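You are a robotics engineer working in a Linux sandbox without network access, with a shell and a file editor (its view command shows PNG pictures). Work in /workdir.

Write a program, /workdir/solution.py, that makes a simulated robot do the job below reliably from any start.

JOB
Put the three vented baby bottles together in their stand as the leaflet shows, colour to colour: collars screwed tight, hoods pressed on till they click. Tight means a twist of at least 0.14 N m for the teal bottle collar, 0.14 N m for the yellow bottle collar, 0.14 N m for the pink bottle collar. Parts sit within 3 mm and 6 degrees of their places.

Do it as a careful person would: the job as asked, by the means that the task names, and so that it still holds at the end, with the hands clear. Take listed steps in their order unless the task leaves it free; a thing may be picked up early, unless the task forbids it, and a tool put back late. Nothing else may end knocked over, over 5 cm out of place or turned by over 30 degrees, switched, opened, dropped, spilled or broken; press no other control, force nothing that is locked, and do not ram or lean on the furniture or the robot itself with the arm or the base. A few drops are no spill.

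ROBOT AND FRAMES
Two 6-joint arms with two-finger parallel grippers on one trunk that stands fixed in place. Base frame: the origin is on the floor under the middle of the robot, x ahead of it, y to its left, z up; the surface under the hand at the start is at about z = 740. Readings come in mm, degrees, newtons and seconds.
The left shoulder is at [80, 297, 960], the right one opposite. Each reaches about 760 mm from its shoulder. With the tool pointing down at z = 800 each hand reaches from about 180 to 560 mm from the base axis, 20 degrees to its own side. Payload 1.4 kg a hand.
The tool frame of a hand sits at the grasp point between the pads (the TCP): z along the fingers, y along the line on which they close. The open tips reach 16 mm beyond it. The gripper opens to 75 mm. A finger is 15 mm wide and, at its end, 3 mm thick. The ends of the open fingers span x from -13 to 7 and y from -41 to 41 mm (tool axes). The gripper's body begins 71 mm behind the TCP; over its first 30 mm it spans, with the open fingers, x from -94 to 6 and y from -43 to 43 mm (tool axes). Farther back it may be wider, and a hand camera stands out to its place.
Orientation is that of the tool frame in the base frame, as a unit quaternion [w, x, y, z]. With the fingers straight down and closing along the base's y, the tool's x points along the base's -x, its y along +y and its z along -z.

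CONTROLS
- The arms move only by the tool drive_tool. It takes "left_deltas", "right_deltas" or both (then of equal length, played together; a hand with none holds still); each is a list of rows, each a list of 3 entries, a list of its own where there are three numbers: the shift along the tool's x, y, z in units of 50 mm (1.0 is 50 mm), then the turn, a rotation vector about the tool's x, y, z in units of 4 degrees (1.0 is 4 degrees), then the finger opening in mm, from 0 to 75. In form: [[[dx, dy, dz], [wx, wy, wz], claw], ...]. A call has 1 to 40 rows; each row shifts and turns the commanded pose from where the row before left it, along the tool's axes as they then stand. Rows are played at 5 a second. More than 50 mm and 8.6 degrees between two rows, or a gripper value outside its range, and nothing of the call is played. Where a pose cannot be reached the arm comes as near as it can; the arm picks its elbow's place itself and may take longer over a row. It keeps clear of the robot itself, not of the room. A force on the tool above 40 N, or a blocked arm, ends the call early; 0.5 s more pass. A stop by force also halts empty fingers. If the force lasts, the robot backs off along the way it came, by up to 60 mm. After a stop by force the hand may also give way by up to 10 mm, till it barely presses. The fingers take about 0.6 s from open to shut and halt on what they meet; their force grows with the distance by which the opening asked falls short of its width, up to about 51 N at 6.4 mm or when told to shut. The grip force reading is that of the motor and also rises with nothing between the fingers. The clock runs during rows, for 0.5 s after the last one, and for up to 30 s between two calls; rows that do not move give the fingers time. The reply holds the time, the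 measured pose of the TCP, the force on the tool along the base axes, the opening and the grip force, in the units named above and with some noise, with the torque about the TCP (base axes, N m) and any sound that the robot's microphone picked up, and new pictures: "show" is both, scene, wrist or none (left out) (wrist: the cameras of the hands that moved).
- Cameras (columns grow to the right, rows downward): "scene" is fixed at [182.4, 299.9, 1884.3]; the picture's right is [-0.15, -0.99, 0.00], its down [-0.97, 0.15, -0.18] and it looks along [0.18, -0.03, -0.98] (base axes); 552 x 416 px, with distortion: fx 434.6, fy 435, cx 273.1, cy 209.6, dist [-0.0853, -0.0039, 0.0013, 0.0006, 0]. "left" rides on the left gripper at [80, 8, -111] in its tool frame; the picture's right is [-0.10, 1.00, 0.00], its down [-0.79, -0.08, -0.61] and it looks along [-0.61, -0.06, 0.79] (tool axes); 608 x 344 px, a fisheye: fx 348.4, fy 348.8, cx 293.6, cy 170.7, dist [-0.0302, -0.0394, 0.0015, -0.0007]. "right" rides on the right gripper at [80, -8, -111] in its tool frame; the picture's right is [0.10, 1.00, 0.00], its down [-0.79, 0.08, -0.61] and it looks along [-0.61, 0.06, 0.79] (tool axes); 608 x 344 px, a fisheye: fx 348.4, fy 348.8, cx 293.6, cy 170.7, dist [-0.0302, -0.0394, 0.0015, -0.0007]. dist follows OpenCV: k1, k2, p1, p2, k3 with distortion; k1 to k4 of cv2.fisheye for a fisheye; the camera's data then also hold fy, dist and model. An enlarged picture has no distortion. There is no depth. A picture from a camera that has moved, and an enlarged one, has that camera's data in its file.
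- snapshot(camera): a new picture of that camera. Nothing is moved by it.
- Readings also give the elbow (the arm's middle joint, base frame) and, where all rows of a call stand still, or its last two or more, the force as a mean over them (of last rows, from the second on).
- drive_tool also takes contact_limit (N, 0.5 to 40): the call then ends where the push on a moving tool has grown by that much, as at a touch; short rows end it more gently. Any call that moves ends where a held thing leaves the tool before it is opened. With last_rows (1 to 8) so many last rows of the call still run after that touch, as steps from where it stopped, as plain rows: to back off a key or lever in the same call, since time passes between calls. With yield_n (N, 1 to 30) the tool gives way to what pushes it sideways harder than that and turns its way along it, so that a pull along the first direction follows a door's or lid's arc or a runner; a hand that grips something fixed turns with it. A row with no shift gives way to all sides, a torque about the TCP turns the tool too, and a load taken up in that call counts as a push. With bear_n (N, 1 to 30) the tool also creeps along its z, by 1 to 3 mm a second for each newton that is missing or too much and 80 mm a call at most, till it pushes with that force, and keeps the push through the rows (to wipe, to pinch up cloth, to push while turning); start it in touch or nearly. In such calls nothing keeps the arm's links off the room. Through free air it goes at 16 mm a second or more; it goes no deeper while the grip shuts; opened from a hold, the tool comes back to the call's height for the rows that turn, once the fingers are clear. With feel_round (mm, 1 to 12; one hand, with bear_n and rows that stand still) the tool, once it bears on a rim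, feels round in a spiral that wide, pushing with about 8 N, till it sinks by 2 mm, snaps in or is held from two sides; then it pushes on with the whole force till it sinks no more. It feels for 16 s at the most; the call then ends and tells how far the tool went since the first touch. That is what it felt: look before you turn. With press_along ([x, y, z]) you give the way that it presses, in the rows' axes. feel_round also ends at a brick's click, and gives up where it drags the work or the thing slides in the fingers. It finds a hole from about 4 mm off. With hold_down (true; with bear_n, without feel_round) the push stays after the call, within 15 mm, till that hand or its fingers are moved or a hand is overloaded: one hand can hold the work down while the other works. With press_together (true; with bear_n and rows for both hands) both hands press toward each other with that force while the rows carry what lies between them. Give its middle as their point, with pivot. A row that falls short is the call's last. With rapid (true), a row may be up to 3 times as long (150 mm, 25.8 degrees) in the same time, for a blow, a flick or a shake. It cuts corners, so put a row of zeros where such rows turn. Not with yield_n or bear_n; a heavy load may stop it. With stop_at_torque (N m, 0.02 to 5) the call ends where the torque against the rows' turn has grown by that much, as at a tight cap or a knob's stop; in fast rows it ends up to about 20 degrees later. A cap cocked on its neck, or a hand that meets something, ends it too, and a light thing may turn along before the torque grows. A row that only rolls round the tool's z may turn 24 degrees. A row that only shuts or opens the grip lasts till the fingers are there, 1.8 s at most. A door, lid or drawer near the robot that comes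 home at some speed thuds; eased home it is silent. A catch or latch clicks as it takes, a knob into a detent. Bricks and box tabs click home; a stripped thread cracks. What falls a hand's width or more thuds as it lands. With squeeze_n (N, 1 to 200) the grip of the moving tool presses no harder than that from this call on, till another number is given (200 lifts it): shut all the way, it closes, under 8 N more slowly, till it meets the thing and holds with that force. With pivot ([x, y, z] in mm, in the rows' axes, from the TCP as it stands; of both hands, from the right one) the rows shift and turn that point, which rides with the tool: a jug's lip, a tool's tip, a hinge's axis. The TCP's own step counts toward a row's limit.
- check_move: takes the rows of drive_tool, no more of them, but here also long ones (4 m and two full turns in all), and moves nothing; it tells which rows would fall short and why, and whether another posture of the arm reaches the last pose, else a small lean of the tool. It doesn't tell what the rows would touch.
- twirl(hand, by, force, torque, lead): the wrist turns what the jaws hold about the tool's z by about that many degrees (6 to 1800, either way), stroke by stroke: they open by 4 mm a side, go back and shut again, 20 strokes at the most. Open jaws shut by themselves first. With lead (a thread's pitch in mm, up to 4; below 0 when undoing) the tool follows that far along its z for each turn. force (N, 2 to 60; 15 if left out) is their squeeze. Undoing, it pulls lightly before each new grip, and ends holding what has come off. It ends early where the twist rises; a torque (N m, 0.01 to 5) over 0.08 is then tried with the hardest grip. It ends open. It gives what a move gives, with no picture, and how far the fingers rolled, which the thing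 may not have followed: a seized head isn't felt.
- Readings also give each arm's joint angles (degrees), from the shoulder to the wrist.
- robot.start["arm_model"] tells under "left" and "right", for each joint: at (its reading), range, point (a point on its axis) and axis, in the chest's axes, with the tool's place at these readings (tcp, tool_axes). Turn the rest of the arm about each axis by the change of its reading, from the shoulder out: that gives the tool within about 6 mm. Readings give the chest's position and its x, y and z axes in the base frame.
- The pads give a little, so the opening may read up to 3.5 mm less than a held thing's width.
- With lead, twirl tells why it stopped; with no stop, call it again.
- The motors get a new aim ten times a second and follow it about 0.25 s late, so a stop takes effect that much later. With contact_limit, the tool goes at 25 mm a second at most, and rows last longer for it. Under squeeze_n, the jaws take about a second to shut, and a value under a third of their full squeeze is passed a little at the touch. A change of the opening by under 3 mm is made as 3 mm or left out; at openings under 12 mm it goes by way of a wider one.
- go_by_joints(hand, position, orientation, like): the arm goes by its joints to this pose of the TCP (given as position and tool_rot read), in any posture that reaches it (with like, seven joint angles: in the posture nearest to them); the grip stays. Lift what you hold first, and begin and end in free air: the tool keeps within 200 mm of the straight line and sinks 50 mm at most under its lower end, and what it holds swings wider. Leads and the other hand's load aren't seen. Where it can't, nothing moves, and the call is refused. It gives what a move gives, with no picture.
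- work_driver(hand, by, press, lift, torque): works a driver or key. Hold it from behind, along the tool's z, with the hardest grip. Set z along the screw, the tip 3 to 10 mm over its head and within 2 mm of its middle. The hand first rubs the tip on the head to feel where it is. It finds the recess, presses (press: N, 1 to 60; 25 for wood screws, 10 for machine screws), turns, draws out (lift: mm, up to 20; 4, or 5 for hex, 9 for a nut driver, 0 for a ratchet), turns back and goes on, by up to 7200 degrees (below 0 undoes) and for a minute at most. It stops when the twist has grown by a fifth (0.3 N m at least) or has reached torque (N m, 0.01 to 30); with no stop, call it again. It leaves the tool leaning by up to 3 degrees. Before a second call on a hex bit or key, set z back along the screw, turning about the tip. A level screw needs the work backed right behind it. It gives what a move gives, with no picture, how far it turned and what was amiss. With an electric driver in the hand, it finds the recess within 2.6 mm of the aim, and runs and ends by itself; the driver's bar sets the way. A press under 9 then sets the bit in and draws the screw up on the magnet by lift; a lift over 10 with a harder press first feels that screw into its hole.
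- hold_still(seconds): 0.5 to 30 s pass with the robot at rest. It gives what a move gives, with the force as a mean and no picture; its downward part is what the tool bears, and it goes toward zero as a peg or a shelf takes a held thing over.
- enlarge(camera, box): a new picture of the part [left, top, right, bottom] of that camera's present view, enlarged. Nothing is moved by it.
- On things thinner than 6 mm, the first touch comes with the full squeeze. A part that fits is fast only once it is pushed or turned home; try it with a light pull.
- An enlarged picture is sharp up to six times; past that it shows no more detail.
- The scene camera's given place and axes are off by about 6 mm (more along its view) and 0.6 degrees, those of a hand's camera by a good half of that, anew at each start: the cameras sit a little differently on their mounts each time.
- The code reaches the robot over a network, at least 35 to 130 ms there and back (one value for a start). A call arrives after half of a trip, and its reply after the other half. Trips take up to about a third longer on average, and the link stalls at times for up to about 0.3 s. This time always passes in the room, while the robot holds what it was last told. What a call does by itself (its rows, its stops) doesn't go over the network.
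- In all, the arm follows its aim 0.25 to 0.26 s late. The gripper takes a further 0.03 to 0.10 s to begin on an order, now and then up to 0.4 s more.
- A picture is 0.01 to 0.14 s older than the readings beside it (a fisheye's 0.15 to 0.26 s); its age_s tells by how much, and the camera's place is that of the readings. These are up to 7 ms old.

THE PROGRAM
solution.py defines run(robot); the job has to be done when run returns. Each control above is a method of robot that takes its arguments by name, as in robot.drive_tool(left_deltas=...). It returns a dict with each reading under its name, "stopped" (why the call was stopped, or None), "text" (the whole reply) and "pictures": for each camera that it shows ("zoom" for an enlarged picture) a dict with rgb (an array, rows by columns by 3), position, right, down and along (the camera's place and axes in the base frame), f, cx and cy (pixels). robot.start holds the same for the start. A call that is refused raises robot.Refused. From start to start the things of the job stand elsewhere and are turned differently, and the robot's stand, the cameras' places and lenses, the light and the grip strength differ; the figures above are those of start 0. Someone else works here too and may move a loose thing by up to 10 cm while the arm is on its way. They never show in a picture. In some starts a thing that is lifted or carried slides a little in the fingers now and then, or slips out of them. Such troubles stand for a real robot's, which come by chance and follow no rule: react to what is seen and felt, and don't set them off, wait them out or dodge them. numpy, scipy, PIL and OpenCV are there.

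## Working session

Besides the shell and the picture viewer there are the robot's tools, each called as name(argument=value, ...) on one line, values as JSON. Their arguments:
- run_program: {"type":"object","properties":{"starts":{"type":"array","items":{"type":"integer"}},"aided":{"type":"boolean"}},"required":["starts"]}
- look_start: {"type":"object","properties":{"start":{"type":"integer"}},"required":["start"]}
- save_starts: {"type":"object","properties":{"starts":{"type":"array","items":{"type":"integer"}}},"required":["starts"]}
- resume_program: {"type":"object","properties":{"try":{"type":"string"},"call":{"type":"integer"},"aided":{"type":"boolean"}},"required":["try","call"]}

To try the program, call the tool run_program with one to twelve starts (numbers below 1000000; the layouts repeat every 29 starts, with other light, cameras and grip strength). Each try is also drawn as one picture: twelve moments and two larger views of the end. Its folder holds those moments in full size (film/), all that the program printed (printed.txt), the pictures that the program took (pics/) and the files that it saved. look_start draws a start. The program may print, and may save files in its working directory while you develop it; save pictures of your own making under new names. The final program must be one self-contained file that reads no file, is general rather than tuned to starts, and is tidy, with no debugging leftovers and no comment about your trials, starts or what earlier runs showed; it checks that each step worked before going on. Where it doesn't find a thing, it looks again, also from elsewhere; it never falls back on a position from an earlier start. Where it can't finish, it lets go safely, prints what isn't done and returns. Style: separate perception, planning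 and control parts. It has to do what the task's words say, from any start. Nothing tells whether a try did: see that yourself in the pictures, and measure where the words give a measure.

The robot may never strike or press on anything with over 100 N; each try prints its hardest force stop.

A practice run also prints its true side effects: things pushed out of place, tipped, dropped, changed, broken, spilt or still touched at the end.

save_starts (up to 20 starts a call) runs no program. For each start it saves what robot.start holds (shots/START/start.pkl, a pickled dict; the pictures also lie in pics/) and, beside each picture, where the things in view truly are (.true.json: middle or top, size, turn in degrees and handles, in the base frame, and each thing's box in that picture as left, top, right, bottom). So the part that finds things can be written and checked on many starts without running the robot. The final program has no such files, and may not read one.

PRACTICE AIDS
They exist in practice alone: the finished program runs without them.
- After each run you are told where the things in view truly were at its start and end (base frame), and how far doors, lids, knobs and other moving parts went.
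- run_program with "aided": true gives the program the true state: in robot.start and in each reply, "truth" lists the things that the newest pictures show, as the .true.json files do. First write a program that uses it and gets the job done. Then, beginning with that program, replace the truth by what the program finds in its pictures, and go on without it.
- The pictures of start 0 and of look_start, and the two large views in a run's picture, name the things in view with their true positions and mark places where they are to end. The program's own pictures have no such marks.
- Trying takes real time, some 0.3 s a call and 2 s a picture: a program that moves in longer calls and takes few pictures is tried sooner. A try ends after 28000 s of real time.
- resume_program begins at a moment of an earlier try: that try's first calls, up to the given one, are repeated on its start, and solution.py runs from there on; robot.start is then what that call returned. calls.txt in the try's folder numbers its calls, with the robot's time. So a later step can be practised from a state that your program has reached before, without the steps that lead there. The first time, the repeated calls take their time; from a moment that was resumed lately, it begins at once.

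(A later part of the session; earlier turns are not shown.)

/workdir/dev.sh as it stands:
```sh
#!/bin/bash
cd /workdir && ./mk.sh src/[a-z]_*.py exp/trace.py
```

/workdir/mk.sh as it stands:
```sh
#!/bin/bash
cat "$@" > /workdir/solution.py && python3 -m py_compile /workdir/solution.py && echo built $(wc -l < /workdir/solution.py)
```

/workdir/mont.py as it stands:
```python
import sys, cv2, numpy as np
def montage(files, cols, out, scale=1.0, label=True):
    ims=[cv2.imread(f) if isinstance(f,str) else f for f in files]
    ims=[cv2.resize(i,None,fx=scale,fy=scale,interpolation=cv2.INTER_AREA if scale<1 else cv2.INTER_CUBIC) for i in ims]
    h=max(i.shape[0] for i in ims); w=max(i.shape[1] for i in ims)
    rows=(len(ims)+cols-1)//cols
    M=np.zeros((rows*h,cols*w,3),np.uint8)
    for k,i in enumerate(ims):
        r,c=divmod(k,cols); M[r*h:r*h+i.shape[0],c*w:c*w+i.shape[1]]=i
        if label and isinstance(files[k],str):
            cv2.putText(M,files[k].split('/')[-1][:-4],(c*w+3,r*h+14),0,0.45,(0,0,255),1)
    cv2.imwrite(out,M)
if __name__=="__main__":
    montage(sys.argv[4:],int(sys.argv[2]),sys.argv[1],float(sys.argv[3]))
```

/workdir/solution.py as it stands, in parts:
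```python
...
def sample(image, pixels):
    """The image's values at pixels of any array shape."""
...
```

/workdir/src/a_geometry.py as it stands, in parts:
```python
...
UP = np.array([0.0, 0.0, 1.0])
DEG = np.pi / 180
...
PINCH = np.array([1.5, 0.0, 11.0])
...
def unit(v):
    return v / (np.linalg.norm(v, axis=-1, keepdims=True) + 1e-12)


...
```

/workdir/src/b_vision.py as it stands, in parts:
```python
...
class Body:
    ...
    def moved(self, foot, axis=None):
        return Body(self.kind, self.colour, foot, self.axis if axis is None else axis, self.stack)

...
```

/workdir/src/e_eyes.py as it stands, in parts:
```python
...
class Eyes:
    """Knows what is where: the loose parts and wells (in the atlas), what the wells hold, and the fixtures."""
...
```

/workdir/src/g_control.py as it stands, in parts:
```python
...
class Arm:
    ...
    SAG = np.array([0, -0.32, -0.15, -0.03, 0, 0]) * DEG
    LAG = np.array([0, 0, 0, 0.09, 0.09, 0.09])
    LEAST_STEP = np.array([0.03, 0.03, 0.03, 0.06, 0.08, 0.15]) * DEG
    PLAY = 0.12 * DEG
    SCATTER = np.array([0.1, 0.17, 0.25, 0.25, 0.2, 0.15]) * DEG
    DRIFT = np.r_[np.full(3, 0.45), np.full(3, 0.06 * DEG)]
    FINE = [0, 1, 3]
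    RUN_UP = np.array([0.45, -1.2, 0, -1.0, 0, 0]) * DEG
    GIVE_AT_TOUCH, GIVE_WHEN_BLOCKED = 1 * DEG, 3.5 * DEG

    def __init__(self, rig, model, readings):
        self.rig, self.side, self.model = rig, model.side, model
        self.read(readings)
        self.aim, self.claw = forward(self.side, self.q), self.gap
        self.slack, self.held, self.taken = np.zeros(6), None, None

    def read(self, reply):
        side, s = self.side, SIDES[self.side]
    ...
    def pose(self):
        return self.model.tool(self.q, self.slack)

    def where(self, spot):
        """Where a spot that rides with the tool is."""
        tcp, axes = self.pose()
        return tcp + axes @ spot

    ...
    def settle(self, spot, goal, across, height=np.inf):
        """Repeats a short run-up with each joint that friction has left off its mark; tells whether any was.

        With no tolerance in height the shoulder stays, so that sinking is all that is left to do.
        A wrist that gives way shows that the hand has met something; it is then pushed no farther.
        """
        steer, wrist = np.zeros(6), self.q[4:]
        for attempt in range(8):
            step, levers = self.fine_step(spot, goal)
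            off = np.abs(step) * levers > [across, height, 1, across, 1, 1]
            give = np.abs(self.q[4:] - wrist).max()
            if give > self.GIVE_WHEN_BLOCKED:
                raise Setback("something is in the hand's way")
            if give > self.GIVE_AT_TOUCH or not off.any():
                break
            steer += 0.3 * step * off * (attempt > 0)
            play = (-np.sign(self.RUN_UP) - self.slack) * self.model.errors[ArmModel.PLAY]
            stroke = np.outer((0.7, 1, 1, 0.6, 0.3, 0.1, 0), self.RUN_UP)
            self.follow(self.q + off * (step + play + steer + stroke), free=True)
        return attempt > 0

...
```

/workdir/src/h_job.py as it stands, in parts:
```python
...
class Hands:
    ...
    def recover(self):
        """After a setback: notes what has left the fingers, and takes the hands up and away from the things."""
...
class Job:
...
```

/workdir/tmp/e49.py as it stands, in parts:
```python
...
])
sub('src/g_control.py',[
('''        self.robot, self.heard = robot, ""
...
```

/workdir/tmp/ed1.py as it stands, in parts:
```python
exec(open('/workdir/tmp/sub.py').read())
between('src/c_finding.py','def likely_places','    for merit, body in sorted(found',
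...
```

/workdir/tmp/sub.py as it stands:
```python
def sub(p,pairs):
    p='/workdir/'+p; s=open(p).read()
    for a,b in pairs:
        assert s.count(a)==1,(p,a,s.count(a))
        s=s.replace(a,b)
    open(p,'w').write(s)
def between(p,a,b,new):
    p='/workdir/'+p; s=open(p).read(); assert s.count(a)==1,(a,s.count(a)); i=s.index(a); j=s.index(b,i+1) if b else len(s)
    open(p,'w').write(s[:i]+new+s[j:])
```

resume_program(try="064_start1199", call=226, aided=true)

```text
start 1199: the program ran to its end; ended at 705 s after 100 calls; force stops 0; side effects: none; picture: runs/066_start1199/film.png
truly, at the start (base frame, mm): bottle stand middle [484.0, 90.0, 756.0], turned -90.0 degrees; teal vented bottle middle [432.0, 384.0, 794.0], turned 23.0 degrees; vent tube middle [607.0, 292.0, 783.0], turned -138.0 degrees; latex teat middle [315.0, -150.0, 760.0], turned 62.0 degrees; yellow vented bottle middle [298.0, 325.0, 794.0], turned 60.0 degrees; vent tube middle [611.0, 144.0, 783.0], turned 145.0 degrees; latex teat middle [314.0, -349.0, 760.0], turned -173.0 degrees; pink vented bottle middle [472.0, 280.0, 794.0], turned 69.0 degrees; vent tube middle [562.0, 416.0, 755.0], turned -101.0 degrees; latex teat middle [366.0, 66.0, 760.0], turned 2.0 degrees; teal bottle collar middle [372.0, -262.0, 750.0], turned 11.0 degrees; teal teat hood middle [524.0, -278.0, 762.0], turned 165.0 degrees; yellow bottle collar middle [335.0, 180.0, 750.0], turned 84.0 degrees; yellow teat hood middle [609.0, -51.0, 762.0], turned 101.0 degrees; pink bottle collar middle [388.0, -66.0, 750.0], turned -172.0 degrees; pink teat hood middle [702.0, -247.0, 762.0], turned 89.0 degrees
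truly, at the end (base frame, mm): bottle stand middle [485.0, 90.0, 756.0], turned -90.0 degrees; teal vented bottle middle [484.0, 170.0, 802.0], turned -7.0 degrees; vent tube middle [484.0, 90.0, 827.0], turned -84.0 degrees; latex teat middle [315.0, -150.0, 760.0], turned 62.0 degrees; yellow vented bottle middle [484.0, 89.0, 802.0], turned 16.0 degrees; vent tube middle [484.0, 170.0, 827.0], turned 147.0 degrees; latex teat middle [314.0, -349.0, 760.0], turned -173.0 degrees; pink vented bottle middle [484.0, 10.0, 802.0], turned 18.0 degrees; vent tube middle [484.0, 10.0, 827.0], turned 143.0 degrees; latex teat middle [366.0, 66.0, 760.0], turned 2.0 degrees; teal bottle collar middle [372.0, -262.0, 750.0], turned 11.0 degrees; teal teat hood middle [524.0, -278.0, 762.0], turned 165.0 degrees; yellow bottle collar middle [335.0, 180.0, 750.0], turned 84.0 degrees; yellow teat hood middle [609.0, -51.0, 762.0], turned 101.0 degrees; pink bottle collar middle [399.0, -42.0, 750.0], turned -176.0 degrees; pink teat hood middle [702.0, -247.0, 762.0], turned 89.0 degrees
Trying again: the fingers missed the vent and stopped 0 mm apart.
Trying again: the vent doesn't sit right.
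Not done: teal teat, yellow teat, pink teat, teal collar, yellow collar, pink collar, teal hood, yellow hood, pink hood.
```

```bash
cd /workdir && cut -c1-170 runs/066_start1199/log.txt | head -60; cat > exp/options.py <<'E'
RESUME='/workdir/runs/064_start777001/ck0263.pkl'
_l0=Eyes.locate
def _l1(s,view,guess,*a,**k):
    r=_l0(s,view,guess,*a,**k)
    if r and sys._getframe(1).f_code.co_name=='reach_for' and not _S.get('fooled'):
        _S['fooled']=True
        return r.moved(r.foot+53*unit(s.arms['left'].pose()[1][:,1]*[1,1,0]))
    return r
Eyes.locate=_l1
def _stop(s,well): raise KeyboardInterrupt
Hands.run_down=_stop
E
```

```text
#226 0s  == advance vent cpu 0
#226 0s  PICK Move(6 right vent@[296.7  68.4 742. ] ax[ 23.1 -50.9  12.7] lean40 )
#228 491s   DOUBT vent@[296.7  68.4 742. ] ax[ 23.1 -50.9  12.7]
#230 496s   FORGOT vent@[296.7  68.4 742. ] ax[ 23.1 -50.9  12.7] in discover merit 0.5
#230 496s   note vent@[298.8  66.9 743.3] ax[ 30.1 -47.2  12.4] (0.6887896060943604,)
#230 496s   onseat vent q0.61 n58 d [ 1.6  0.8 -1.6] ax [5.  1.5] FAILED
#237 518s   settle x3 step mm [-1.2 11.3 -1.3]
#238 518s   reloc vent q0.65 n162 ray/side/up [0.4 1.9 0.6] elbow 95 
#241 525s   settle x3 step mm [-0.2 14.3  2.3]
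#243 528s  >>> Trying again: the fingers missed the vent and stopped 0 mm apart.
#243 528s  RECOVER
#246 533s  == advance vent cpu 5
#246 533s  PICK Move(14 right vent@[298.1  68.6 742.2] ax[ 30.1 -47.2  12.4] lean52 )
#251 545s   locate vent q0.77 n110 d [-0.2  0.3  2.7] ax [ 30.2 -47.9] 
#254 553s   settle x2 step mm [-0.7 -1.3  0.4]
#255 553s   reloc vent q0.65 n178 ray/side/up [0.2 0.5 0.1] elbow 103 
#257 557s   gap 12.6 crept [ 0.5 -0.5 -0.1]
#258 560s  INSERT right pink well@[478.7  -4.6 740. ]
#260 566s   held q [87] d [-2.2  1.   2.7] ang 4.9 
#262 571s   sight vent lean 47 est [ 0.5  1.8 82.7] tilt [0.6 0.1] ERR [ 4.  -1.5 -0.7] truetilt 1 q87
#264 574s   sight vent lean 47 est [ 0.6 -0.  11.4] tilt [-0.5  0.1] ERR [ 4.4 -0.6 -1.1] truetilt 0 q79
#266 580s   settle x2 step mm [ 0.1  8.5 -0. ]
#267 580s   sight vent lean 47 est [ 1.2 -0.3 11.9] tilt [-0.9  0.4] ERR [ 4.4 -0.3 -0.6] truetilt 0 q80
#269 582s   held q [79] d [ 3.  -0.1 -3.6] ang 6.1 
#269 582s   sight vent lean 53 est [-0.6 -0.2  3. ] tilt [ 5.9 -0. ] ERR [ 4.7 -0.4 -1.4] truetilt 6 q80
#269 582s   lowered False F [-1.3 -0.3  2. ]
#271 585s   sight vent lean 53 est [-0.9  0.5 15.3] tilt [0.6 0. ] ERR [ 3.9  0.1 -1.2] truetilt 1 q84
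#276 597s   settle x5 step mm [-0.7 13.7  0.3]
#277 597s   sight vent lean 53 est [ 2.3  0.6 17.6] tilt [-0.2  0.1] ERR [ 4.6  0.  -0.9] truetilt 0 q89
#279 600s   held q [76] d [ 1.9  0.3 -3.1] ang 4.4 
#279 600s   sight vent lean 58 est [-0.6  0.8  3.5] tilt [ 5.3 -0.9] ERR [ 3.6 -0.5 -0.9] truetilt 6 q76
#279 600s   lowered False F [-1.7 -1.5  2.3]
#281 602s   locate pink bottle q0.62 n105 d [ 0.3 -0.3  0.5] 
#281 602s   sight vent lean 59 est [-0.5  1.8 15.6] tilt [ 1.4 -0.1] ERR [ 3.3 -0.7 -0.9] truetilt 1 q78
#284 610s   settle x3 step mm [ 0.4 12.8  0.6]
#285 610s   sight vent lean 59 est [ 0.9  0.1 17.6] tilt [ 0.7 -0. ] ERR [ 2.8 -0.4  0.1] truetilt 0 q80
#287 613s   held q [71 74 83 80 41] d [ 2.1 -0.  -4.5] ang 5.8 
#287 613s   locate pink bottle q0.61 n101 d [0.8 0.9 0.1] 
#287 613s   sight vent lean 65 est [-2.4  0.2  3.7] tilt [ 7.6 -0.5] ERR [ 1.5 -0.5 -0.5] truetilt 7 q83
#287 613s   lowered False F [-1.6 -1.5  2.4]
#290 618s   locate pink bottle q0.75 n32 d [ 2.7  1.  -0. ] 
#290 618s   onseat vent q0.86 n110 d [-3.8 -3.4  2.8] ax [10.3  8.1] 
#292 621s   onseat vent q0.75 n93 d [ 3.5  1.8 -0.5] ax [10.4  9. ] 
#294 625s   onseat vent q0.78 n77 d [-3.6 -3.9  4. ] ax [10.4  8.1] 
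#294 625s   note vent@[467.5 -14.9 787.7] ax[10.3  8.1 55.8] (3,)
#294 625s   truth: bottle [485   9 802] t0 z748.0 | tube [478   3 831] t13 z784.0
#294 625s  >>> Trying again: the vent doesn't sit right.
#294 625s  RECOVER
#296 628s  == advance vent cpu 13
#296 628s  PICK Move(1 left vent@[467.5 -14.9 787.7] ax[10.3  8.1 55.8] lean34 )
#299 639s   FORGOT pink collar@[380.8 -79.  740.1] in review merit 45.8
#299 639s   DOUBT vent@[467.5 -14.9 787.7] ax[10.3  8.1 55.8]
#301 645s   note pink collar@[392.2 -55.3 740. ] (0.8717357516288757,)
#301 645s   onseat vent q0.82 n62 d [-2.5 -0.6  3.7] ax [8.1 7.1] 
#301 645s   DOUBT vent@[467.5 -14.9 787.7] ax[10.3  8.1 55.8]
#309 674s   settle x2 step mm [-0.5  0.4 -0.7]
#310 674s   reloc vent q0.66 n107 ray/side/up [ 0.5 -0.3  0.9] elbow 84 
#312 680s   gap 12.6 crept [-0.1 -0.3  0.1]
#313 683s  INSERT left pink well@[481.   -2.3 739.9]
#317 691s   sight vent lean 35 est [-1.6 -2.2 83.8] tilt [ 0.2 -0.1] ERR [-1.5  0.6  0.3] truetilt 0 q79
```

resume_program(try="064_start777001", call=263, aided=true)

```text
start 777001: the program ran to its end; ended at 621 s after 56 calls; force stops 0; side effects: none; picture: runs/067_start777001/film.png
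truly, at the start (base frame, mm): bottle stand middle [450.0, 233.0, 756.0], turned -86.0 degrees; teal vented bottle middle [237.0, 334.0, 794.0], turned 165.0 degrees; vent tube middle [472.0, 607.0, 783.0], turned -99.0 degrees; latex teat middle [336.0, -79.0, 760.0], turned -41.0 degrees; yellow vented bottle middle [338.0, 156.0, 794.0], turned 126.0 degrees; vent tube middle [614.0, 495.0, 783.0], turned -170.0 degrees; latex teat middle [479.0, 1.0, 760.0], turned -46.0 degrees; pink vented bottle middle [393.0, 417.0, 794.0], turned -35.0 degrees; vent tube middle [547.0, 286.0, 783.0], turned 129.0 degrees; latex teat middle [397.0, 2.0, 760.0], turned -61.0 degrees; teal bottle collar middle [257.0, 93.0, 750.0], turned 175.0 degrees; teal teat hood middle [587.0, -76.0, 762.0], turned 87.0 degrees; yellow bottle collar middle [247.0, 175.0, 750.0], turned 33.0 degrees; yellow teat hood middle [538.0, -262.0, 762.0], turned -143.0 degrees; pink bottle collar middle [551.0, 83.0, 750.0], turned 167.0 degrees; pink teat hood middle [565.0, 213.0, 762.0], turned -76.0 degrees
truly, at the end (base frame, mm): bottle stand middle [450.0, 233.0, 756.0], turned -86.0 degrees; teal vented bottle middle [444.0, 313.0, 802.0], turned -128.0 degrees; vent tube middle [443.0, 313.0, 827.0], turned -173.0 degrees; latex teat middle [450.0, 234.0, 878.0], turned -7.0 degrees; yellow vented bottle middle [449.0, 233.0, 802.0], turned 95.0 degrees; vent tube middle [449.0, 234.0, 827.0], turned 161.0 degrees; latex teat middle [443.0, 313.0, 878.0], turned -15.0 degrees; pink vented bottle middle [455.0, 152.0, 802.0], turned -63.0 degrees; vent tube middle [455.0, 152.0, 827.0], turned 116.0 degrees; latex teat middle [456.0, 157.0, 880.0], turned -30.0 degrees; teal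 bottle collar middle [257.0, 93.0, 750.0], turned 175.0 degrees; teal teat hood middle [587.0, -76.0, 762.0], turned 87.0 degrees; yellow bottle collar middle [449.0, 233.0, 859.0], turned 98.0 degrees; yellow teat hood middle [538.0, -262.0, 762.0], turned -143.0 degrees; pink bottle collar middle [552.0, 114.0, 750.0], turned 160.0 degrees; pink teat hood middle [565.0, 213.0, 762.0], turned -76.0 degrees
Trying again: the fingers missed the pink collar and stopped 11 mm apart.
Trying again: the pink collar is not where it was.
Not done: teal collar, yellow collar, pink collar, teal hood, yellow hood, pink hood.
```

```bash
cd /workdir && cut -c1-170 runs/067_start777001/log.txt | head -40; cut -c1-60 runs/067_start777001/trim.txt | head; : > exp/options.py
```

```text
#263 0s  == advance collar cpu 1
#263 0s  PICK Move(1 left pink collar@[550.7  86.4 740. ] lean22 )
#272 524s   settle x3 step mm [ 4.9  8.1 -3.6]
#273 524s   reloc collar q0.00 n0 ray/side/up [0. 0. 0.] elbow 66 UNUSED
#280 542s   settle x7 step mm [-2.7  0.  -1.1]
#282 547s  >>> Trying again: the fingers missed the pink collar and stopped 11 mm apart.
#282 547s  RECOVER
#285 552s  == advance collar cpu 4
#285 552s  PICK Move(1 left pink collar@[550.7  86.4 740. ] lean22 )
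#287 557s   DOUBT pink collar@[550.7  86.3 740. ]
#289 562s   note pink collar@[551.3 117.6 740. ] (0.914014995098114,)
#289 562s   DOUBT pink collar@[550.7  86.3 740. ]
#291 568s   DOUBT pink collar@[550.7  86.4 740. ]
#291 568s   FORGOT pink collar@[550.7  86.4 740. ] in inspect merit 0.5
#291 568s  >>> Trying again: the pink collar is not where it was.
#291 568s  RECOVER
#294 574s  == advance collar cpu 7
#294 574s  PICK Move(4 left yellow collar@[246.8 177.1 739.9] lean8 )
#302 594s   settle x2 step mm [-1.8  0.3 -0.5]
#303 594s   reloc collar q0.75 n172 ray/side/up [-0.8  0.5  0.1] elbow 142 
#305 597s   gap 49.0 crept [ 0.1 -0.1  0.1]
#306 600s  INSERT left yellow well@[449.4 235.7 740. ]
#310 608s   sight collar lean 8 est [-0.2 -1.2 61.2] tilt [0.1 0.2] ERR [ 0.4  0.1 -0.8] truetilt 0 q94
#312 611s   sight collar lean 8 est [-0.8 -0.8 14.1] tilt [ 0.3 -0.1] ERR [ 0.8  0.8 -0.8] truetilt 0 q94
#313 614s   settle x1 step mm [0.1 6.5 0.1]
#314 614s   sight collar lean 8 est [ 1.4 -0.4 14.2] tilt [-0.3 -0.1] ERR [ 1.   0.5 -0.8] truetilt 1 q93
#316 616s   sight collar lean 6 est [-0.1 -0.3 -0.4] tilt [-0.4  0.4] ERR [ 0.8  0.1 -0.3] truetilt 1 q92
#316 616s   lowered True F [-1.9  0.2  2.4]
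#319 621s   onseat yellow collar q0.83 n120 d [ 0.3  0.1 -0.1] ax [-0.3 -0.3] 
#319 621s   truth: stand [450 233 756] t0 z740.0 | teat [450 234 878] t0 z858.0 | bottle [449 233 802] t0 z748.0 | tube [449 234 827] t0 z784.0 | collar [449 233 859] t0 
#319 621s  == advance collar cpu 14
#319 621s  >>> Not done: teal collar, yellow collar, pink collar, teal hood, yellow hood, pink hood.
264 left -0.19 -0.25 0.41 -0.3 0.45 -0.34 1 1 1 1 1 1 -0.56 
267 left 0.13 0.4 -0.05 0.23 0.13 0.19 1 1 1 1 1 1 -0.13 -0.
270 left -0.19 -1.29 -0.23 0.75 0.1 -0.4 1 1 0 1 0 1 -0.47 -
271 left -0.52 -1.2 -0.38 1.66 0.1 -0.3 1 1 1 1 0 1 -0.61 -1
272 left -0.53 -1.34 -0.49 1.81 0.6 -0.4 1 1 1 1 1 1 -0.67 -
274 left -0.17 -0.99 -0.11 0.52 0.11 -0.1 1 1 0 1 0 0 -1.12 
275 left -0.02 -1.34 0.21 0.11 0.31 -0.1 0 1 0 0 1 0 -1.8 -2
276 left 0.27 -1.08 -1.27 0.33 0.4 -0.1 1 1 1 1 1 0 -1.45 -1
277 left 0.13 -1.59 -0.73 -0.79 -0.01 -0.0 1 1 1 1 0 0 -1.54
278 left 0.18 -1.76 -0.91 -1.21 0.1 0.0 1 1 1 1 0 0 -1.53 -1
```

```bash
cd /workdir && grep -nE "INSERT|onseat teat" runs/064_start777001/log.txt | sed -n 7,14p | cut -c1-150; ls runs/067_start777001/v*.jpg | head -12; python3 mont.py tmp/p.png 3 0.85 $(ls runs/067_start777001/v*.jpg | sed -n '1,6p;10,12p')
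```

```text
102:#199 392s  INSERT left pink well@[455.5 155.8 739.9]
110:#213 414s   onseat teat q0.90 n93 d [0.8 0.3 0.2] ax [-0.2 -0.1] 
117:#224 434s  INSERT left yellow well@[449.1 235.8 740. ]
125:#239 461s   onseat teat q0.87 n93 d [-0.3  0.7 -0.4] ax [-0.2 -0.2] 
132:#250 481s  INSERT left teal well@[443.4 315.4 739.9]
139:#263 502s   onseat teat q0.91 n99 d [-1.6  0.   0.3] ax [0.2 0.3] 
146:#274 524s  INSERT left pink well@[455.4 155.9 739.9]
184:#347 695s  INSERT left pink well@[454.3 155.8 739.9]
runs/067_start777001/v0265.jpg
runs/067_start777001/v0268.jpg
runs/067_start777001/v0273.jpg
runs/067_start777001/v0287.jpg
runs/067_start777001/v0289.jpg
runs/067_start777001/v0291.jpg
runs/067_start777001/v0296.jpg
runs/067_start777001/v0299.jpg
runs/067_start777001/v0303.jpg
runs/067_start777001/v0308.jpg
runs/067_start777001/v0310.jpg
runs/067_start777001/v0312.jpg
```

View /workdir/tmp/p.png

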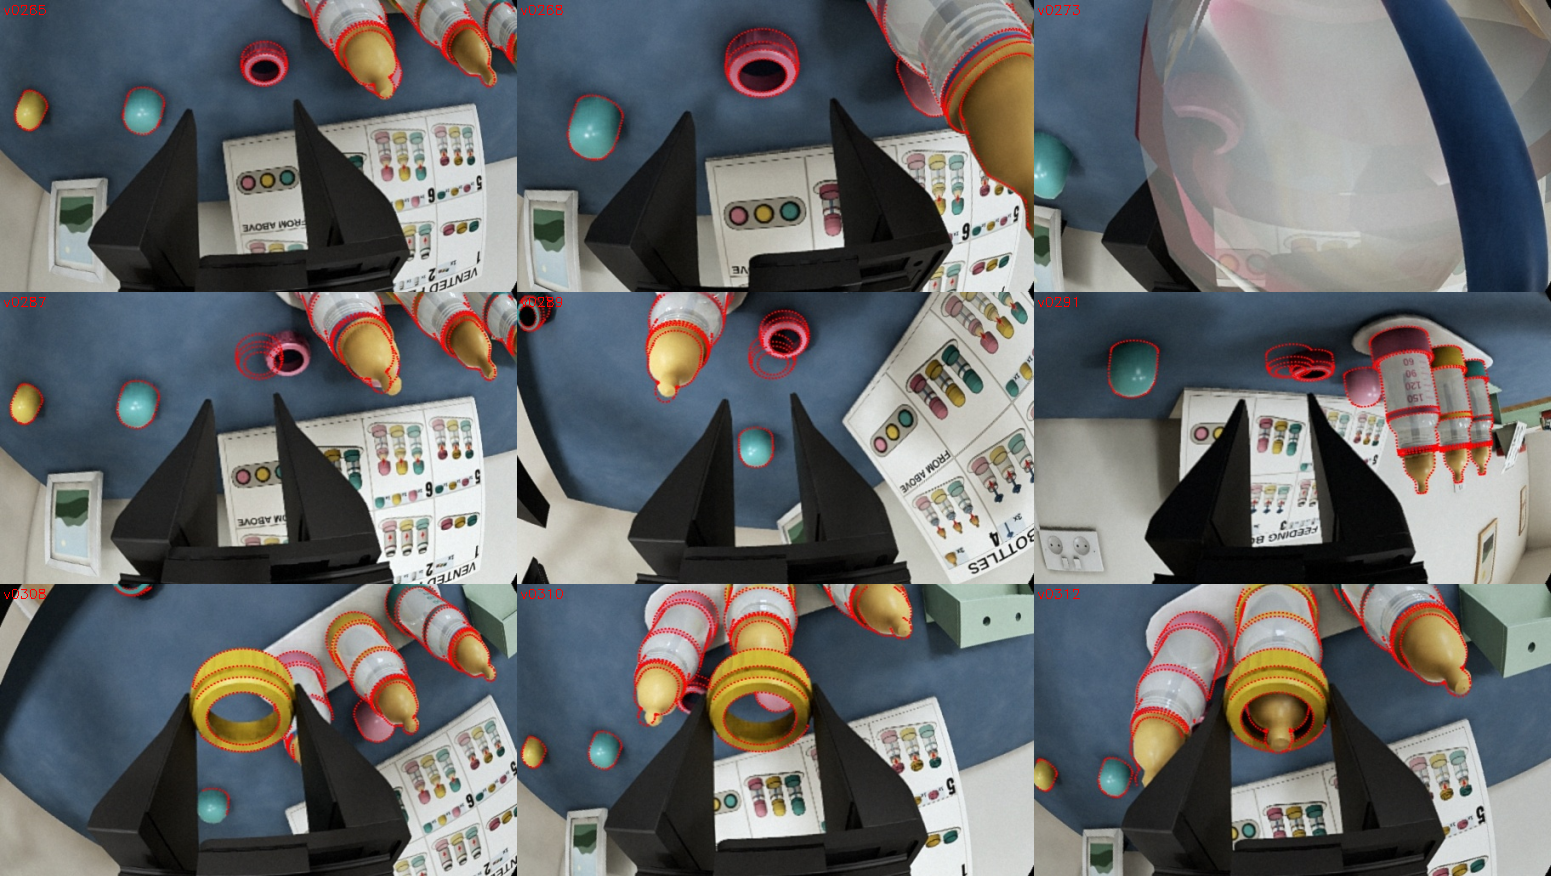

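```bash
cd /workdir && python3 - <<'E'
exec(open('/workdir/tmp/sub.py').read())
sub('src/g_control.py',[
("    GIVE_AT_TOUCH, GIVE_WHEN_BLOCKED = 1 * DEG, 3.5 * DEG\n","    WRIST_GIVE = 1.0 * DEG\n"),
("            give = np.abs(self.q[4:] - wrist).max()\n            if give > self.GIVE_WHEN_BLOCKED:\n",
 "            touching = np.abs(self.q[4:] - wrist).max() > self.WRIST_GIVE\n            if touching and (off * np.abs(step) * levers).max() > 6:\n"),
("            if give > self.GIVE_AT_TOUCH or not off.any():\n","            if touching or not off.any():\n"),
])
E
sed -n 156,178p src/g_control.py
cat > exp/options.py <<'E'
RESUME='/workdir/runs/064_start777001/ck0263.pkl'
_l0=Eyes.locate
def _l1(s,view,guess,*a,**k):
    r=_l0(s,view,guess,*a,**k)
    if r and sys._getframe(1).f_code.co_name=='reach_for' and not _S.get('fooled'):
        _S['fooled']=True
        return r.moved(r.foot-53*unit(s.arms['left'].pose()[1][:,1]*[1,1,0]))
    return r
Eyes.locate=_l1
def _stop(s,well): raise KeyboardInterrupt
Hands.run_down=_stop
E
./dev.sh
```

```text
    def settle(self, spot, goal, across, height=np.inf):
        """Repeats a short run-up with each joint that friction has left off its mark; tells whether any was.

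        With no tolerance in height the shoulder stays, so that sinking is all that is left to do.
        A wrist that gives way shows that the hand has met something; it is then pushed no farther.
        """
        steer, wrist = np.zeros(6), self.q[4:]
        for attempt in range(8):
            step, levers = self.fine_step(spot, goal)
            off = np.abs(step) * levers > [across, height, 1, across, 1, 1]
            touching = np.abs(self.q[4:] - wrist).max() > self.WRIST_GIVE
            if touching and (off * np.abs(step) * levers).max() > 6:
                raise Setback("something is in the hand's way")
            if touching or not off.any():
                break
            steer += 0.3 * step * off * (attempt > 0)
            play = (-np.sign(self.RUN_UP) - self.slack) * self.model.errors[ArmModel.PLAY]
            stroke = np.outer((0.7, 1, 1, 0.6, 0.3, 0.1, 0), self.RUN_UP)
            self.follow(self.q + off * (step + play + steer + stroke), free=True)
        return attempt > 0

    def sink(self, spot, height):
        """Lowers a spot of the tool to a height by the shoulder alone, which keeps it on a known arc."""
built 2562
```

resume_program(try="064_start777001", call=263, aided=true)

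```text
start 777001: the program ran to its end; ended at 600 s after 49 calls; force stops 0; side effects: none; picture: runs/068_start777001/film.png
truly, at the start (base frame, mm): bottle stand middle [450.0, 233.0, 756.0], turned -86.0 degrees; teal vented bottle middle [237.0, 334.0, 794.0], turned 165.0 degrees; vent tube middle [472.0, 607.0, 783.0], turned -99.0 degrees; latex teat middle [336.0, -79.0, 760.0], turned -41.0 degrees; yellow vented bottle middle [338.0, 156.0, 794.0], turned 126.0 degrees; vent tube middle [614.0, 495.0, 783.0], turned -170.0 degrees; latex teat middle [479.0, 1.0, 760.0], turned -46.0 degrees; pink vented bottle middle [393.0, 417.0, 794.0], turned -35.0 degrees; vent tube middle [547.0, 286.0, 783.0], turned 129.0 degrees; latex teat middle [397.0, 2.0, 760.0], turned -61.0 degrees; teal bottle collar middle [257.0, 93.0, 750.0], turned 175.0 degrees; teal teat hood middle [587.0, -76.0, 762.0], turned 87.0 degrees; yellow bottle collar middle [247.0, 175.0, 750.0], turned 33.0 degrees; yellow teat hood middle [538.0, -262.0, 762.0], turned -143.0 degrees; pink bottle collar middle [551.0, 83.0, 750.0], turned 167.0 degrees; pink teat hood middle [565.0, 213.0, 762.0], turned -76.0 degrees
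truly, at the end (base frame, mm): bottle stand middle [450.0, 233.0, 756.0], turned -86.0 degrees; teal vented bottle middle [444.0, 313.0, 802.0], turned -128.0 degrees; vent tube middle [443.0, 313.0, 827.0], turned -173.0 degrees; latex teat middle [449.0, 234.0, 878.0], turned 0.0 degrees; yellow vented bottle middle [450.0, 234.0, 802.0], turned 98.0 degrees; vent tube middle [450.0, 234.0, 827.0], turned 165.0 degrees; latex teat middle [443.0, 313.0, 878.0], turned -15.0 degrees; pink vented bottle middle [455.0, 154.0, 802.0], turned -71.0 degrees; vent tube middle [456.0, 154.0, 827.0], turned 108.0 degrees; latex teat middle [456.0, 154.0, 878.0], turned -43.0 degrees; teal bottle collar middle [257.0, 93.0, 750.0], turned 175.0 degrees; teal teat hood middle [587.0, -76.0, 762.0], turned 87.0 degrees; yellow bottle collar middle [247.0, 175.0, 750.0], turned 33.0 degrees; yellow teat hood middle [538.0, -262.0, 762.0], turned -143.0 degrees; pink bottle collar middle [455.0, 154.0, 859.0], turned 157.0 degrees; pink teat hood middle [565.0, 213.0, 762.0], turned -76.0 degrees
Trying again: the fingers missed the pink collar and stopped 11 mm apart.
Trying again: the pink collar is not where it was.
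Not done: teal collar, yellow collar, pink collar, teal hood, yellow hood, pink hood.
```

```bash
cd /workdir && cut -c1-170 runs/068_start777001/log.txt | head -24; cut -c1-60 runs/068_start777001/trim.txt | head -14; : > exp/options.py; ./mk.sh src/[a-z]_*.py; md5sum solution.py
```

```text
#263 0s  == advance collar cpu 0
#263 0s  PICK Move(1 left pink collar@[550.7  86.4 740. ] lean22 )
#270 516s   reloc collar q0.10 n167 ray/side/up [-0.2  0.7 -1.8] elbow 38 UNUSED
#272 521s  >>> Trying again: the fingers missed the pink collar and stopped 11 mm apart.
#272 521s  RECOVER
#275 526s  == advance collar cpu 3
#275 526s  PICK Move(1 left pink collar@[550.7  86.3 740. ] lean22 )
#277 531s   DOUBT pink collar@[550.7  86.3 740. ]
#279 535s   note pink collar@[550.5  53.1 739.9] (0.9166666865348816,)
#279 535s   DOUBT pink collar@[550.7  86.3 740. ]
#281 542s   FORGOT pink collar@[550.7  86.3 740. ] in review merit 0.5
#281 542s  >>> Trying again: the pink collar is not where it was.
#281 542s  RECOVER
#284 547s  == advance collar cpu 6
#284 547s  PICK Move(1 left pink collar@[550.7  53.  740. ] lean34 )
#294 571s   settle x4 step mm [-1.6 -0.2  0.9]
#295 571s   reloc collar q0.89 n169 ray/side/up [ 0.  -0.2  0.3] elbow 71 
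#297 574s   gap 49.0 crept [ 0.2  0.3 -0. ]
#298 576s  INSERT left pink well@[455.4 156.  739.9]
#302 584s   sight collar lean 34 est [-1.7 -2.2 60.9] tilt [0.5 0.3] ERR [ 0.2 -0.8 -0.1] truetilt 0 q92
#304 588s   sight collar lean 34 est [ 0.1  1.4 16.9] tilt [0.1 0.1] ERR [ 0.5 -0.5 -0. ] truetilt 0 q89
#305 590s   settle x1 step mm [-0.1 10.4  0.2]
#306 590s   sight collar lean 34 est [ 2.9  0.3 18.2] tilt [-0.7  0.2] ERR [-0.2 -0.3  0.2] truetilt 1 q89
#307 593s   settle x1 step mm [-0.6 10.2  0.5]
264 left -0.17 -0.26 0.41 -0.4 0.44 -0.24 1 1 1 1 1 1 -0.53 
267 left 0.12 0.06 -0.16 0.04 0.18 0.26 1 1 1 1 1 1 -0.29 0.
276 left 0.25 -0.07 0.04 0.01 -0.31 0.22 1 1 1 1 1 1 -0.1 0.
278 left 0.11 0.3 -0.14 -0.19 -0.11 -0.03 1 1 1 1 1 1 0.24 0
280 left -0.11 0.29 0.98 0.42 0.37 -0.57 1 1 1 1 1 1 -0.53 0
285 left -0.18 0.35 -0.7 0.49 -0.36 0.03 1 1 1 1 1 1 -0.19 0
288 left -0.0 0.0 0.21 0.21 0.3 -0.37 1 1 1 1 1 1 -0.36 -0.0
291 left -0.16 0.29 -0.03 -0.1 -0.11 0.1 1 1 0 1 0 0 -0.3 -0
292 left 0.0 0.34 -0.1 0.0 -0.0 -0.1 0 1 0 0 0 0 0.04 -0.66 
293 left -0.1 -0.22 0.1 -0.1 0.0 -0.0 1 1 0 0 0 0 -0.28 -0.7
294 left 0.08 0.11 -0.1 0.11 0.0 0.1 1 1 0 0 0 0 -0.09 -0.63
299 left 0.13 -0.4 0.21 -0.05 -0.21 0.29 1 1 1 1 1 1 -0.27 -
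301 left -0.05 0.04 0.33 -0.14 0.17 -0.34 1 1 1 1 1 1 -0.39 
305 left 0.05 -0.09 0.09 -0.16 0.09 0.0 1 0 0 1 0 0 -0.38 -0
built 2407
23ac9c221ac105fcc7f3e923e5317723  solution.py
```

```bash
cd /workdir && cat > exp/options.py <<'E'
RESUME='/workdir/runs/064_start777001/ck0263.pkl'
_l0=Eyes.locate
def _l1(s,view,guess,*a,**k):
    r=_l0(s,view,guess,*a,**k)
    if r and sys._getframe(1).f_code.co_name=='reach_for' and not _S.get('fooled'):
        _S['fooled']=True
        return r.moved(r.foot-56*unit(s.arms['left'].pose()[1][:,1]*[1,1,0]))
    return r
Eyes.locate=_l1
def _stop(s,well): raise KeyboardInterrupt
Hands.run_down=_stop
E
./dev.sh
```

```text
built 2562
```

resume_program(try="064_start777001", call=263, aided=true)

```text
start 777001: the program ran to its end; ended at 597 s after 48 calls; force stops 0; side effects: none; picture: runs/069_start777001/film.png
truly, at the start (base frame, mm): bottle stand middle [450.0, 233.0, 756.0], turned -86.0 degrees; teal vented bottle middle [237.0, 334.0, 794.0], turned 165.0 degrees; vent tube middle [472.0, 607.0, 783.0], turned -99.0 degrees; latex teat middle [336.0, -79.0, 760.0], turned -41.0 degrees; yellow vented bottle middle [338.0, 156.0, 794.0], turned 126.0 degrees; vent tube middle [614.0, 495.0, 783.0], turned -170.0 degrees; latex teat middle [479.0, 1.0, 760.0], turned -46.0 degrees; pink vented bottle middle [393.0, 417.0, 794.0], turned -35.0 degrees; vent tube middle [547.0, 286.0, 783.0], turned 129.0 degrees; latex teat middle [397.0, 2.0, 760.0], turned -61.0 degrees; teal bottle collar middle [257.0, 93.0, 750.0], turned 175.0 degrees; teal teat hood middle [587.0, -76.0, 762.0], turned 87.0 degrees; yellow bottle collar middle [247.0, 175.0, 750.0], turned 33.0 degrees; yellow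 teat hood middle [538.0, -262.0, 762.0], turned -143.0 degrees; pink bottle collar middle [551.0, 83.0, 750.0], turned 167.0 degrees; pink teat hood middle [565.0, 213.0, 762.0], turned -76.0 degrees
truly, at the end (base frame, mm): bottle stand middle [449.0, 233.0, 756.0], turned -87.0 degrees; teal vented bottle middle [444.0, 313.0, 802.0], turned -129.0 degrees; vent tube middle [443.0, 313.0, 827.0], turned -173.0 degrees; latex teat middle [449.0, 234.0, 878.0], turned 0.0 degrees; yellow vented bottle middle [449.0, 234.0, 802.0], turned 97.0 degrees; vent tube middle [449.0, 234.0, 827.0], turned 165.0 degrees; latex teat middle [443.0, 313.0, 878.0], turned -15.0 degrees; pink vented bottle middle [453.0, 154.0, 802.0], turned -71.0 degrees; vent tube middle [453.0, 154.0, 827.0], turned 108.0 degrees; latex teat middle [453.0, 154.0, 878.0], turned -40.0 degrees; teal bottle collar middle [257.0, 93.0, 750.0], turned 175.0 degrees; teal teat hood middle [587.0, -76.0, 762.0], turned 87.0 degrees; yellow bottle collar middle [247.0, 175.0, 750.0], turned 33.0 degrees; yellow teat hood middle [538.0, -262.0, 762.0], turned -143.0 degrees; pink bottle collar middle [453.0, 154.0, 859.0], turned 167.0 degrees; pink teat hood middle [565.0, 213.0, 762.0], turned -76.0 degrees
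Trying again: the fingers missed the pink collar and stopped 12 mm apart.
Trying again: the pink collar is not where it was.
Not done: teal collar, yellow collar, pink collar, teal hood, yellow hood, pink hood.
```

```bash
cd /workdir && cut -c1-170 runs/069_start777001/log.txt | head -16; cut -c1-60 runs/069_start777001/trim.txt | head -10; : > exp/options.py; ./mk.sh src/[a-z]_*.py; md5sum solution.py
```

```text
#263 0s  == advance collar cpu 0
#263 0s  PICK Move(1 left pink collar@[550.7  86.4 740. ] lean22 )
#272 523s   settle x3 step mm [ 0.9 -0.3  0.3]
#273 523s   reloc collar q0.09 n163 ray/side/up [-0.2 -0.1 -1.5] elbow 37 UNUSED
#275 528s  >>> Trying again: the fingers missed the pink collar and stopped 12 mm apart.
#275 528s  RECOVER
#278 533s  == advance collar cpu 3
#278 533s  PICK Move(1 left pink collar@[550.7  86.4 740. ] lean22 )
#280 538s   DOUBT pink collar@[550.7  86.4 740. ]
#282 542s   note pink collar@[549.   57.3 739.9] (0.9027777910232544,)
#282 542s   DOUBT pink collar@[550.7  86.3 740. ]
#284 549s   FORGOT pink collar@[550.7  86.4 740. ] in review merit 0.5
#284 549s  >>> Trying again: the pink collar is not where it was.
#284 549s  RECOVER
#287 555s  == advance collar cpu 7
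#287 555s  PICK Move(2 left pink collar@[549.3  57.1 739.9] lean34 )
264 left -0.24 0.03 0.1 -0.2 0.43 -0.24 1 1 1 1 1 1 -0.29 -0
267 left 0.16 -0.04 0.34 -0.05 0.21 0.28 1 1 1 1 1 1 -0.34 0
270 left 0.19 0.71 -1.32 0.2 0.1 -0.0 1 1 1 0 0 0 0.41 0.05 
271 left 0.0 -0.11 0.2 -0.52 -0.1 0.1 0 0 0 1 0 0 0.07 0.26 
272 left -0.04 -0.03 -0.01 0.0 -0.0 0.0 1 0 0 0 0 0 0.03 0.2
279 left 0.09 0.36 -0.78 0.25 -0.34 0.16 1 1 1 1 1 1 0.69 0.
281 left 0.13 -0.06 0.43 -0.47 -0.21 0.3 1 1 1 1 1 1 0.48 0.
283 left -0.25 0.45 0.89 0.45 0.44 -0.43 1 1 1 1 1 1 -0.34 0
288 left -0.07 -0.23 -0.03 0.1 -0.29 0.05 1 1 1 1 1 1 -0.5 0
291 left -0.14 0.16 -0.01 -0.06 0.13 -0.38 1 1 1 1 1 1 -0.64
built 2407
23ac9c221ac105fcc7f3e923e5317723  solution.py
```

```bash
cd /workdir && cat > exp/probe2.py <<'E'

def run(robot):
    job = Job(robot)
    arm = job.rig.arms["left"]
    arm.claw = 68.0
    goal = arm.where(PINCH) - 12 * UP
    arm.read(robot.go_by_joints(hand="left", position=robot.start["left_position"], orientation=robot.start["left_tool_rot"]))
    print("before", (arm.q / DEG).round(1))
    try:
        arm.settle(PINCH, goal, 1.8, 1.5)
    except Setback as s:
        print("setback:", s)
    print("after", (arm.q / DEG).round(1))
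    job.hands.recover()
    print("recovered", arm.where(PINCH).round())
E
./mk.sh src/[a-z]_*.py exp/probe2.py
```

```text
built 2422
```

resume_program(try="061_start777001", call=378, aided=true)

```text
start 777001: the program ran to its end; ended at 762 s after 7 calls; force stops 0; side effects: none; picture: runs/070_start777001/film.png
truly, at the start (base frame, mm): bottle stand middle [450.0, 233.0, 756.0], turned -86.0 degrees; teal vented bottle middle [237.0, 334.0, 794.0], turned 165.0 degrees; vent tube middle [472.0, 607.0, 783.0], turned -99.0 degrees; latex teat middle [336.0, -79.0, 760.0], turned -41.0 degrees; yellow vented bottle middle [338.0, 156.0, 794.0], turned 126.0 degrees; vent tube middle [614.0, 495.0, 783.0], turned -170.0 degrees; latex teat middle [479.0, 1.0, 760.0], turned -46.0 degrees; pink vented bottle middle [393.0, 417.0, 794.0], turned -35.0 degrees; vent tube middle [547.0, 286.0, 783.0], turned 129.0 degrees; latex teat middle [397.0, 2.0, 760.0], turned -61.0 degrees; teal bottle collar middle [257.0, 93.0, 750.0], turned 175.0 degrees; teal teat hood middle [587.0, -76.0, 762.0], turned 87.0 degrees; yellow bottle collar middle [247.0, 175.0, 750.0], turned 33.0 degrees; yellow teat hood middle [538.0, -262.0, 762.0], turned -143.0 degrees; pink bottle collar middle [551.0, 83.0, 750.0], turned 167.0 degrees; pink teat hood middle [565.0, 213.0, 762.0], turned -76.0 degrees
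truly, at the end (base frame, mm): bottle stand middle [449.0, 233.0, 756.0], turned -87.0 degrees; teal vented bottle middle [444.0, 313.0, 802.0], turned -136.0 degrees; vent tube middle [444.0, 313.0, 827.0], turned -176.0 degrees; latex teat middle [450.0, 234.0, 878.0], turned 0.0 degrees; yellow vented bottle middle [449.0, 234.0, 802.0], turned 95.0 degrees; vent tube middle [449.0, 234.0, 827.0], turned 164.0 degrees; latex teat middle [444.0, 313.0, 878.0], turned -13.0 degrees; pink vented bottle middle [454.0, 153.0, 802.0], turned -127.0 degrees; vent tube middle [455.0, 153.0, 827.0], turned 52.0 degrees; latex teat middle [455.0, 153.0, 878.0], turned -110.0 degrees; teal bottle collar middle [257.0, 93.0, 750.0], turned 175.0 degrees; teal teat hood middle [587.0, -76.0, 762.0], turned 87.0 degrees; yellow bottle collar middle [311.0, 160.0, 750.0], turned 33.0 degrees; yellow teat hood middle [538.0, -262.0, 762.0], turned -143.0 degrees; pink bottle collar middle [454.0, 153.0, 855.0], turned -115.0 degrees; pink teat hood middle [565.0, 213.0, 762.0], turned -76.0 degrees
before [-30.7  10.8 146.4  16.9  11.8  47.1]
setback: something is in the hand's way
after [-31.9  14.1 142.9  18.8   9.3  45.8]
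recovered [253. 187. 791.]
```

```bash
cd /workdir && cat runs/070_start777001/calls.txt | tail -8; ./mk.sh src/[a-z]_*.py; md5sum solution.py; awk 'length > 120' solution.py | wc -l; python3 -c "
import random
random.seed(7)
L=random.sample(range(29),16)
print([l+29*random.randrange(100,30000) for l in L], L)"
```

```text
378 749.5 s drive_tool
379 750.4 s go_by_joints
380 752.8 s drive_tool
381 755.2 s drive_tool
382 757.6 s drive_tool
383 758.6 s drive_tool
384 760.8 s drive_tool
385 762.0 s drive_tool
built 2407
23ac9c221ac105fcc7f3e923e5317723  solution.py
0
[400268, 69285, 231606, 89108, 526525, 406292, 59061, 788629, 540223, 120542, 215059, 602172, 599117, 556906, 61698, 551312] [10, 4, 12, 20, 1, 2, 17, 3, 11, 18, 24, 16, 6, 19, 15, 22]
```

```bash
cd /workdir && cp -r src src_071 && cp solution.py old/final_071.py; tail -12 solution.py
```

```text
        undone = [f"{colour} {step}" for step, colour in self.undone()]
        print("Not done: " + ", ".join(undone) + "." if undone else "All three bottles are put together.")


def run(robot):
    job = Job(robot)
    for phase in (job.carry_out, job.stand_back):
        try:
            phase()
        except (Setback, robot.Refused) as trouble:
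            print(f"Stopping: {trouble}.")
    job.report()
```

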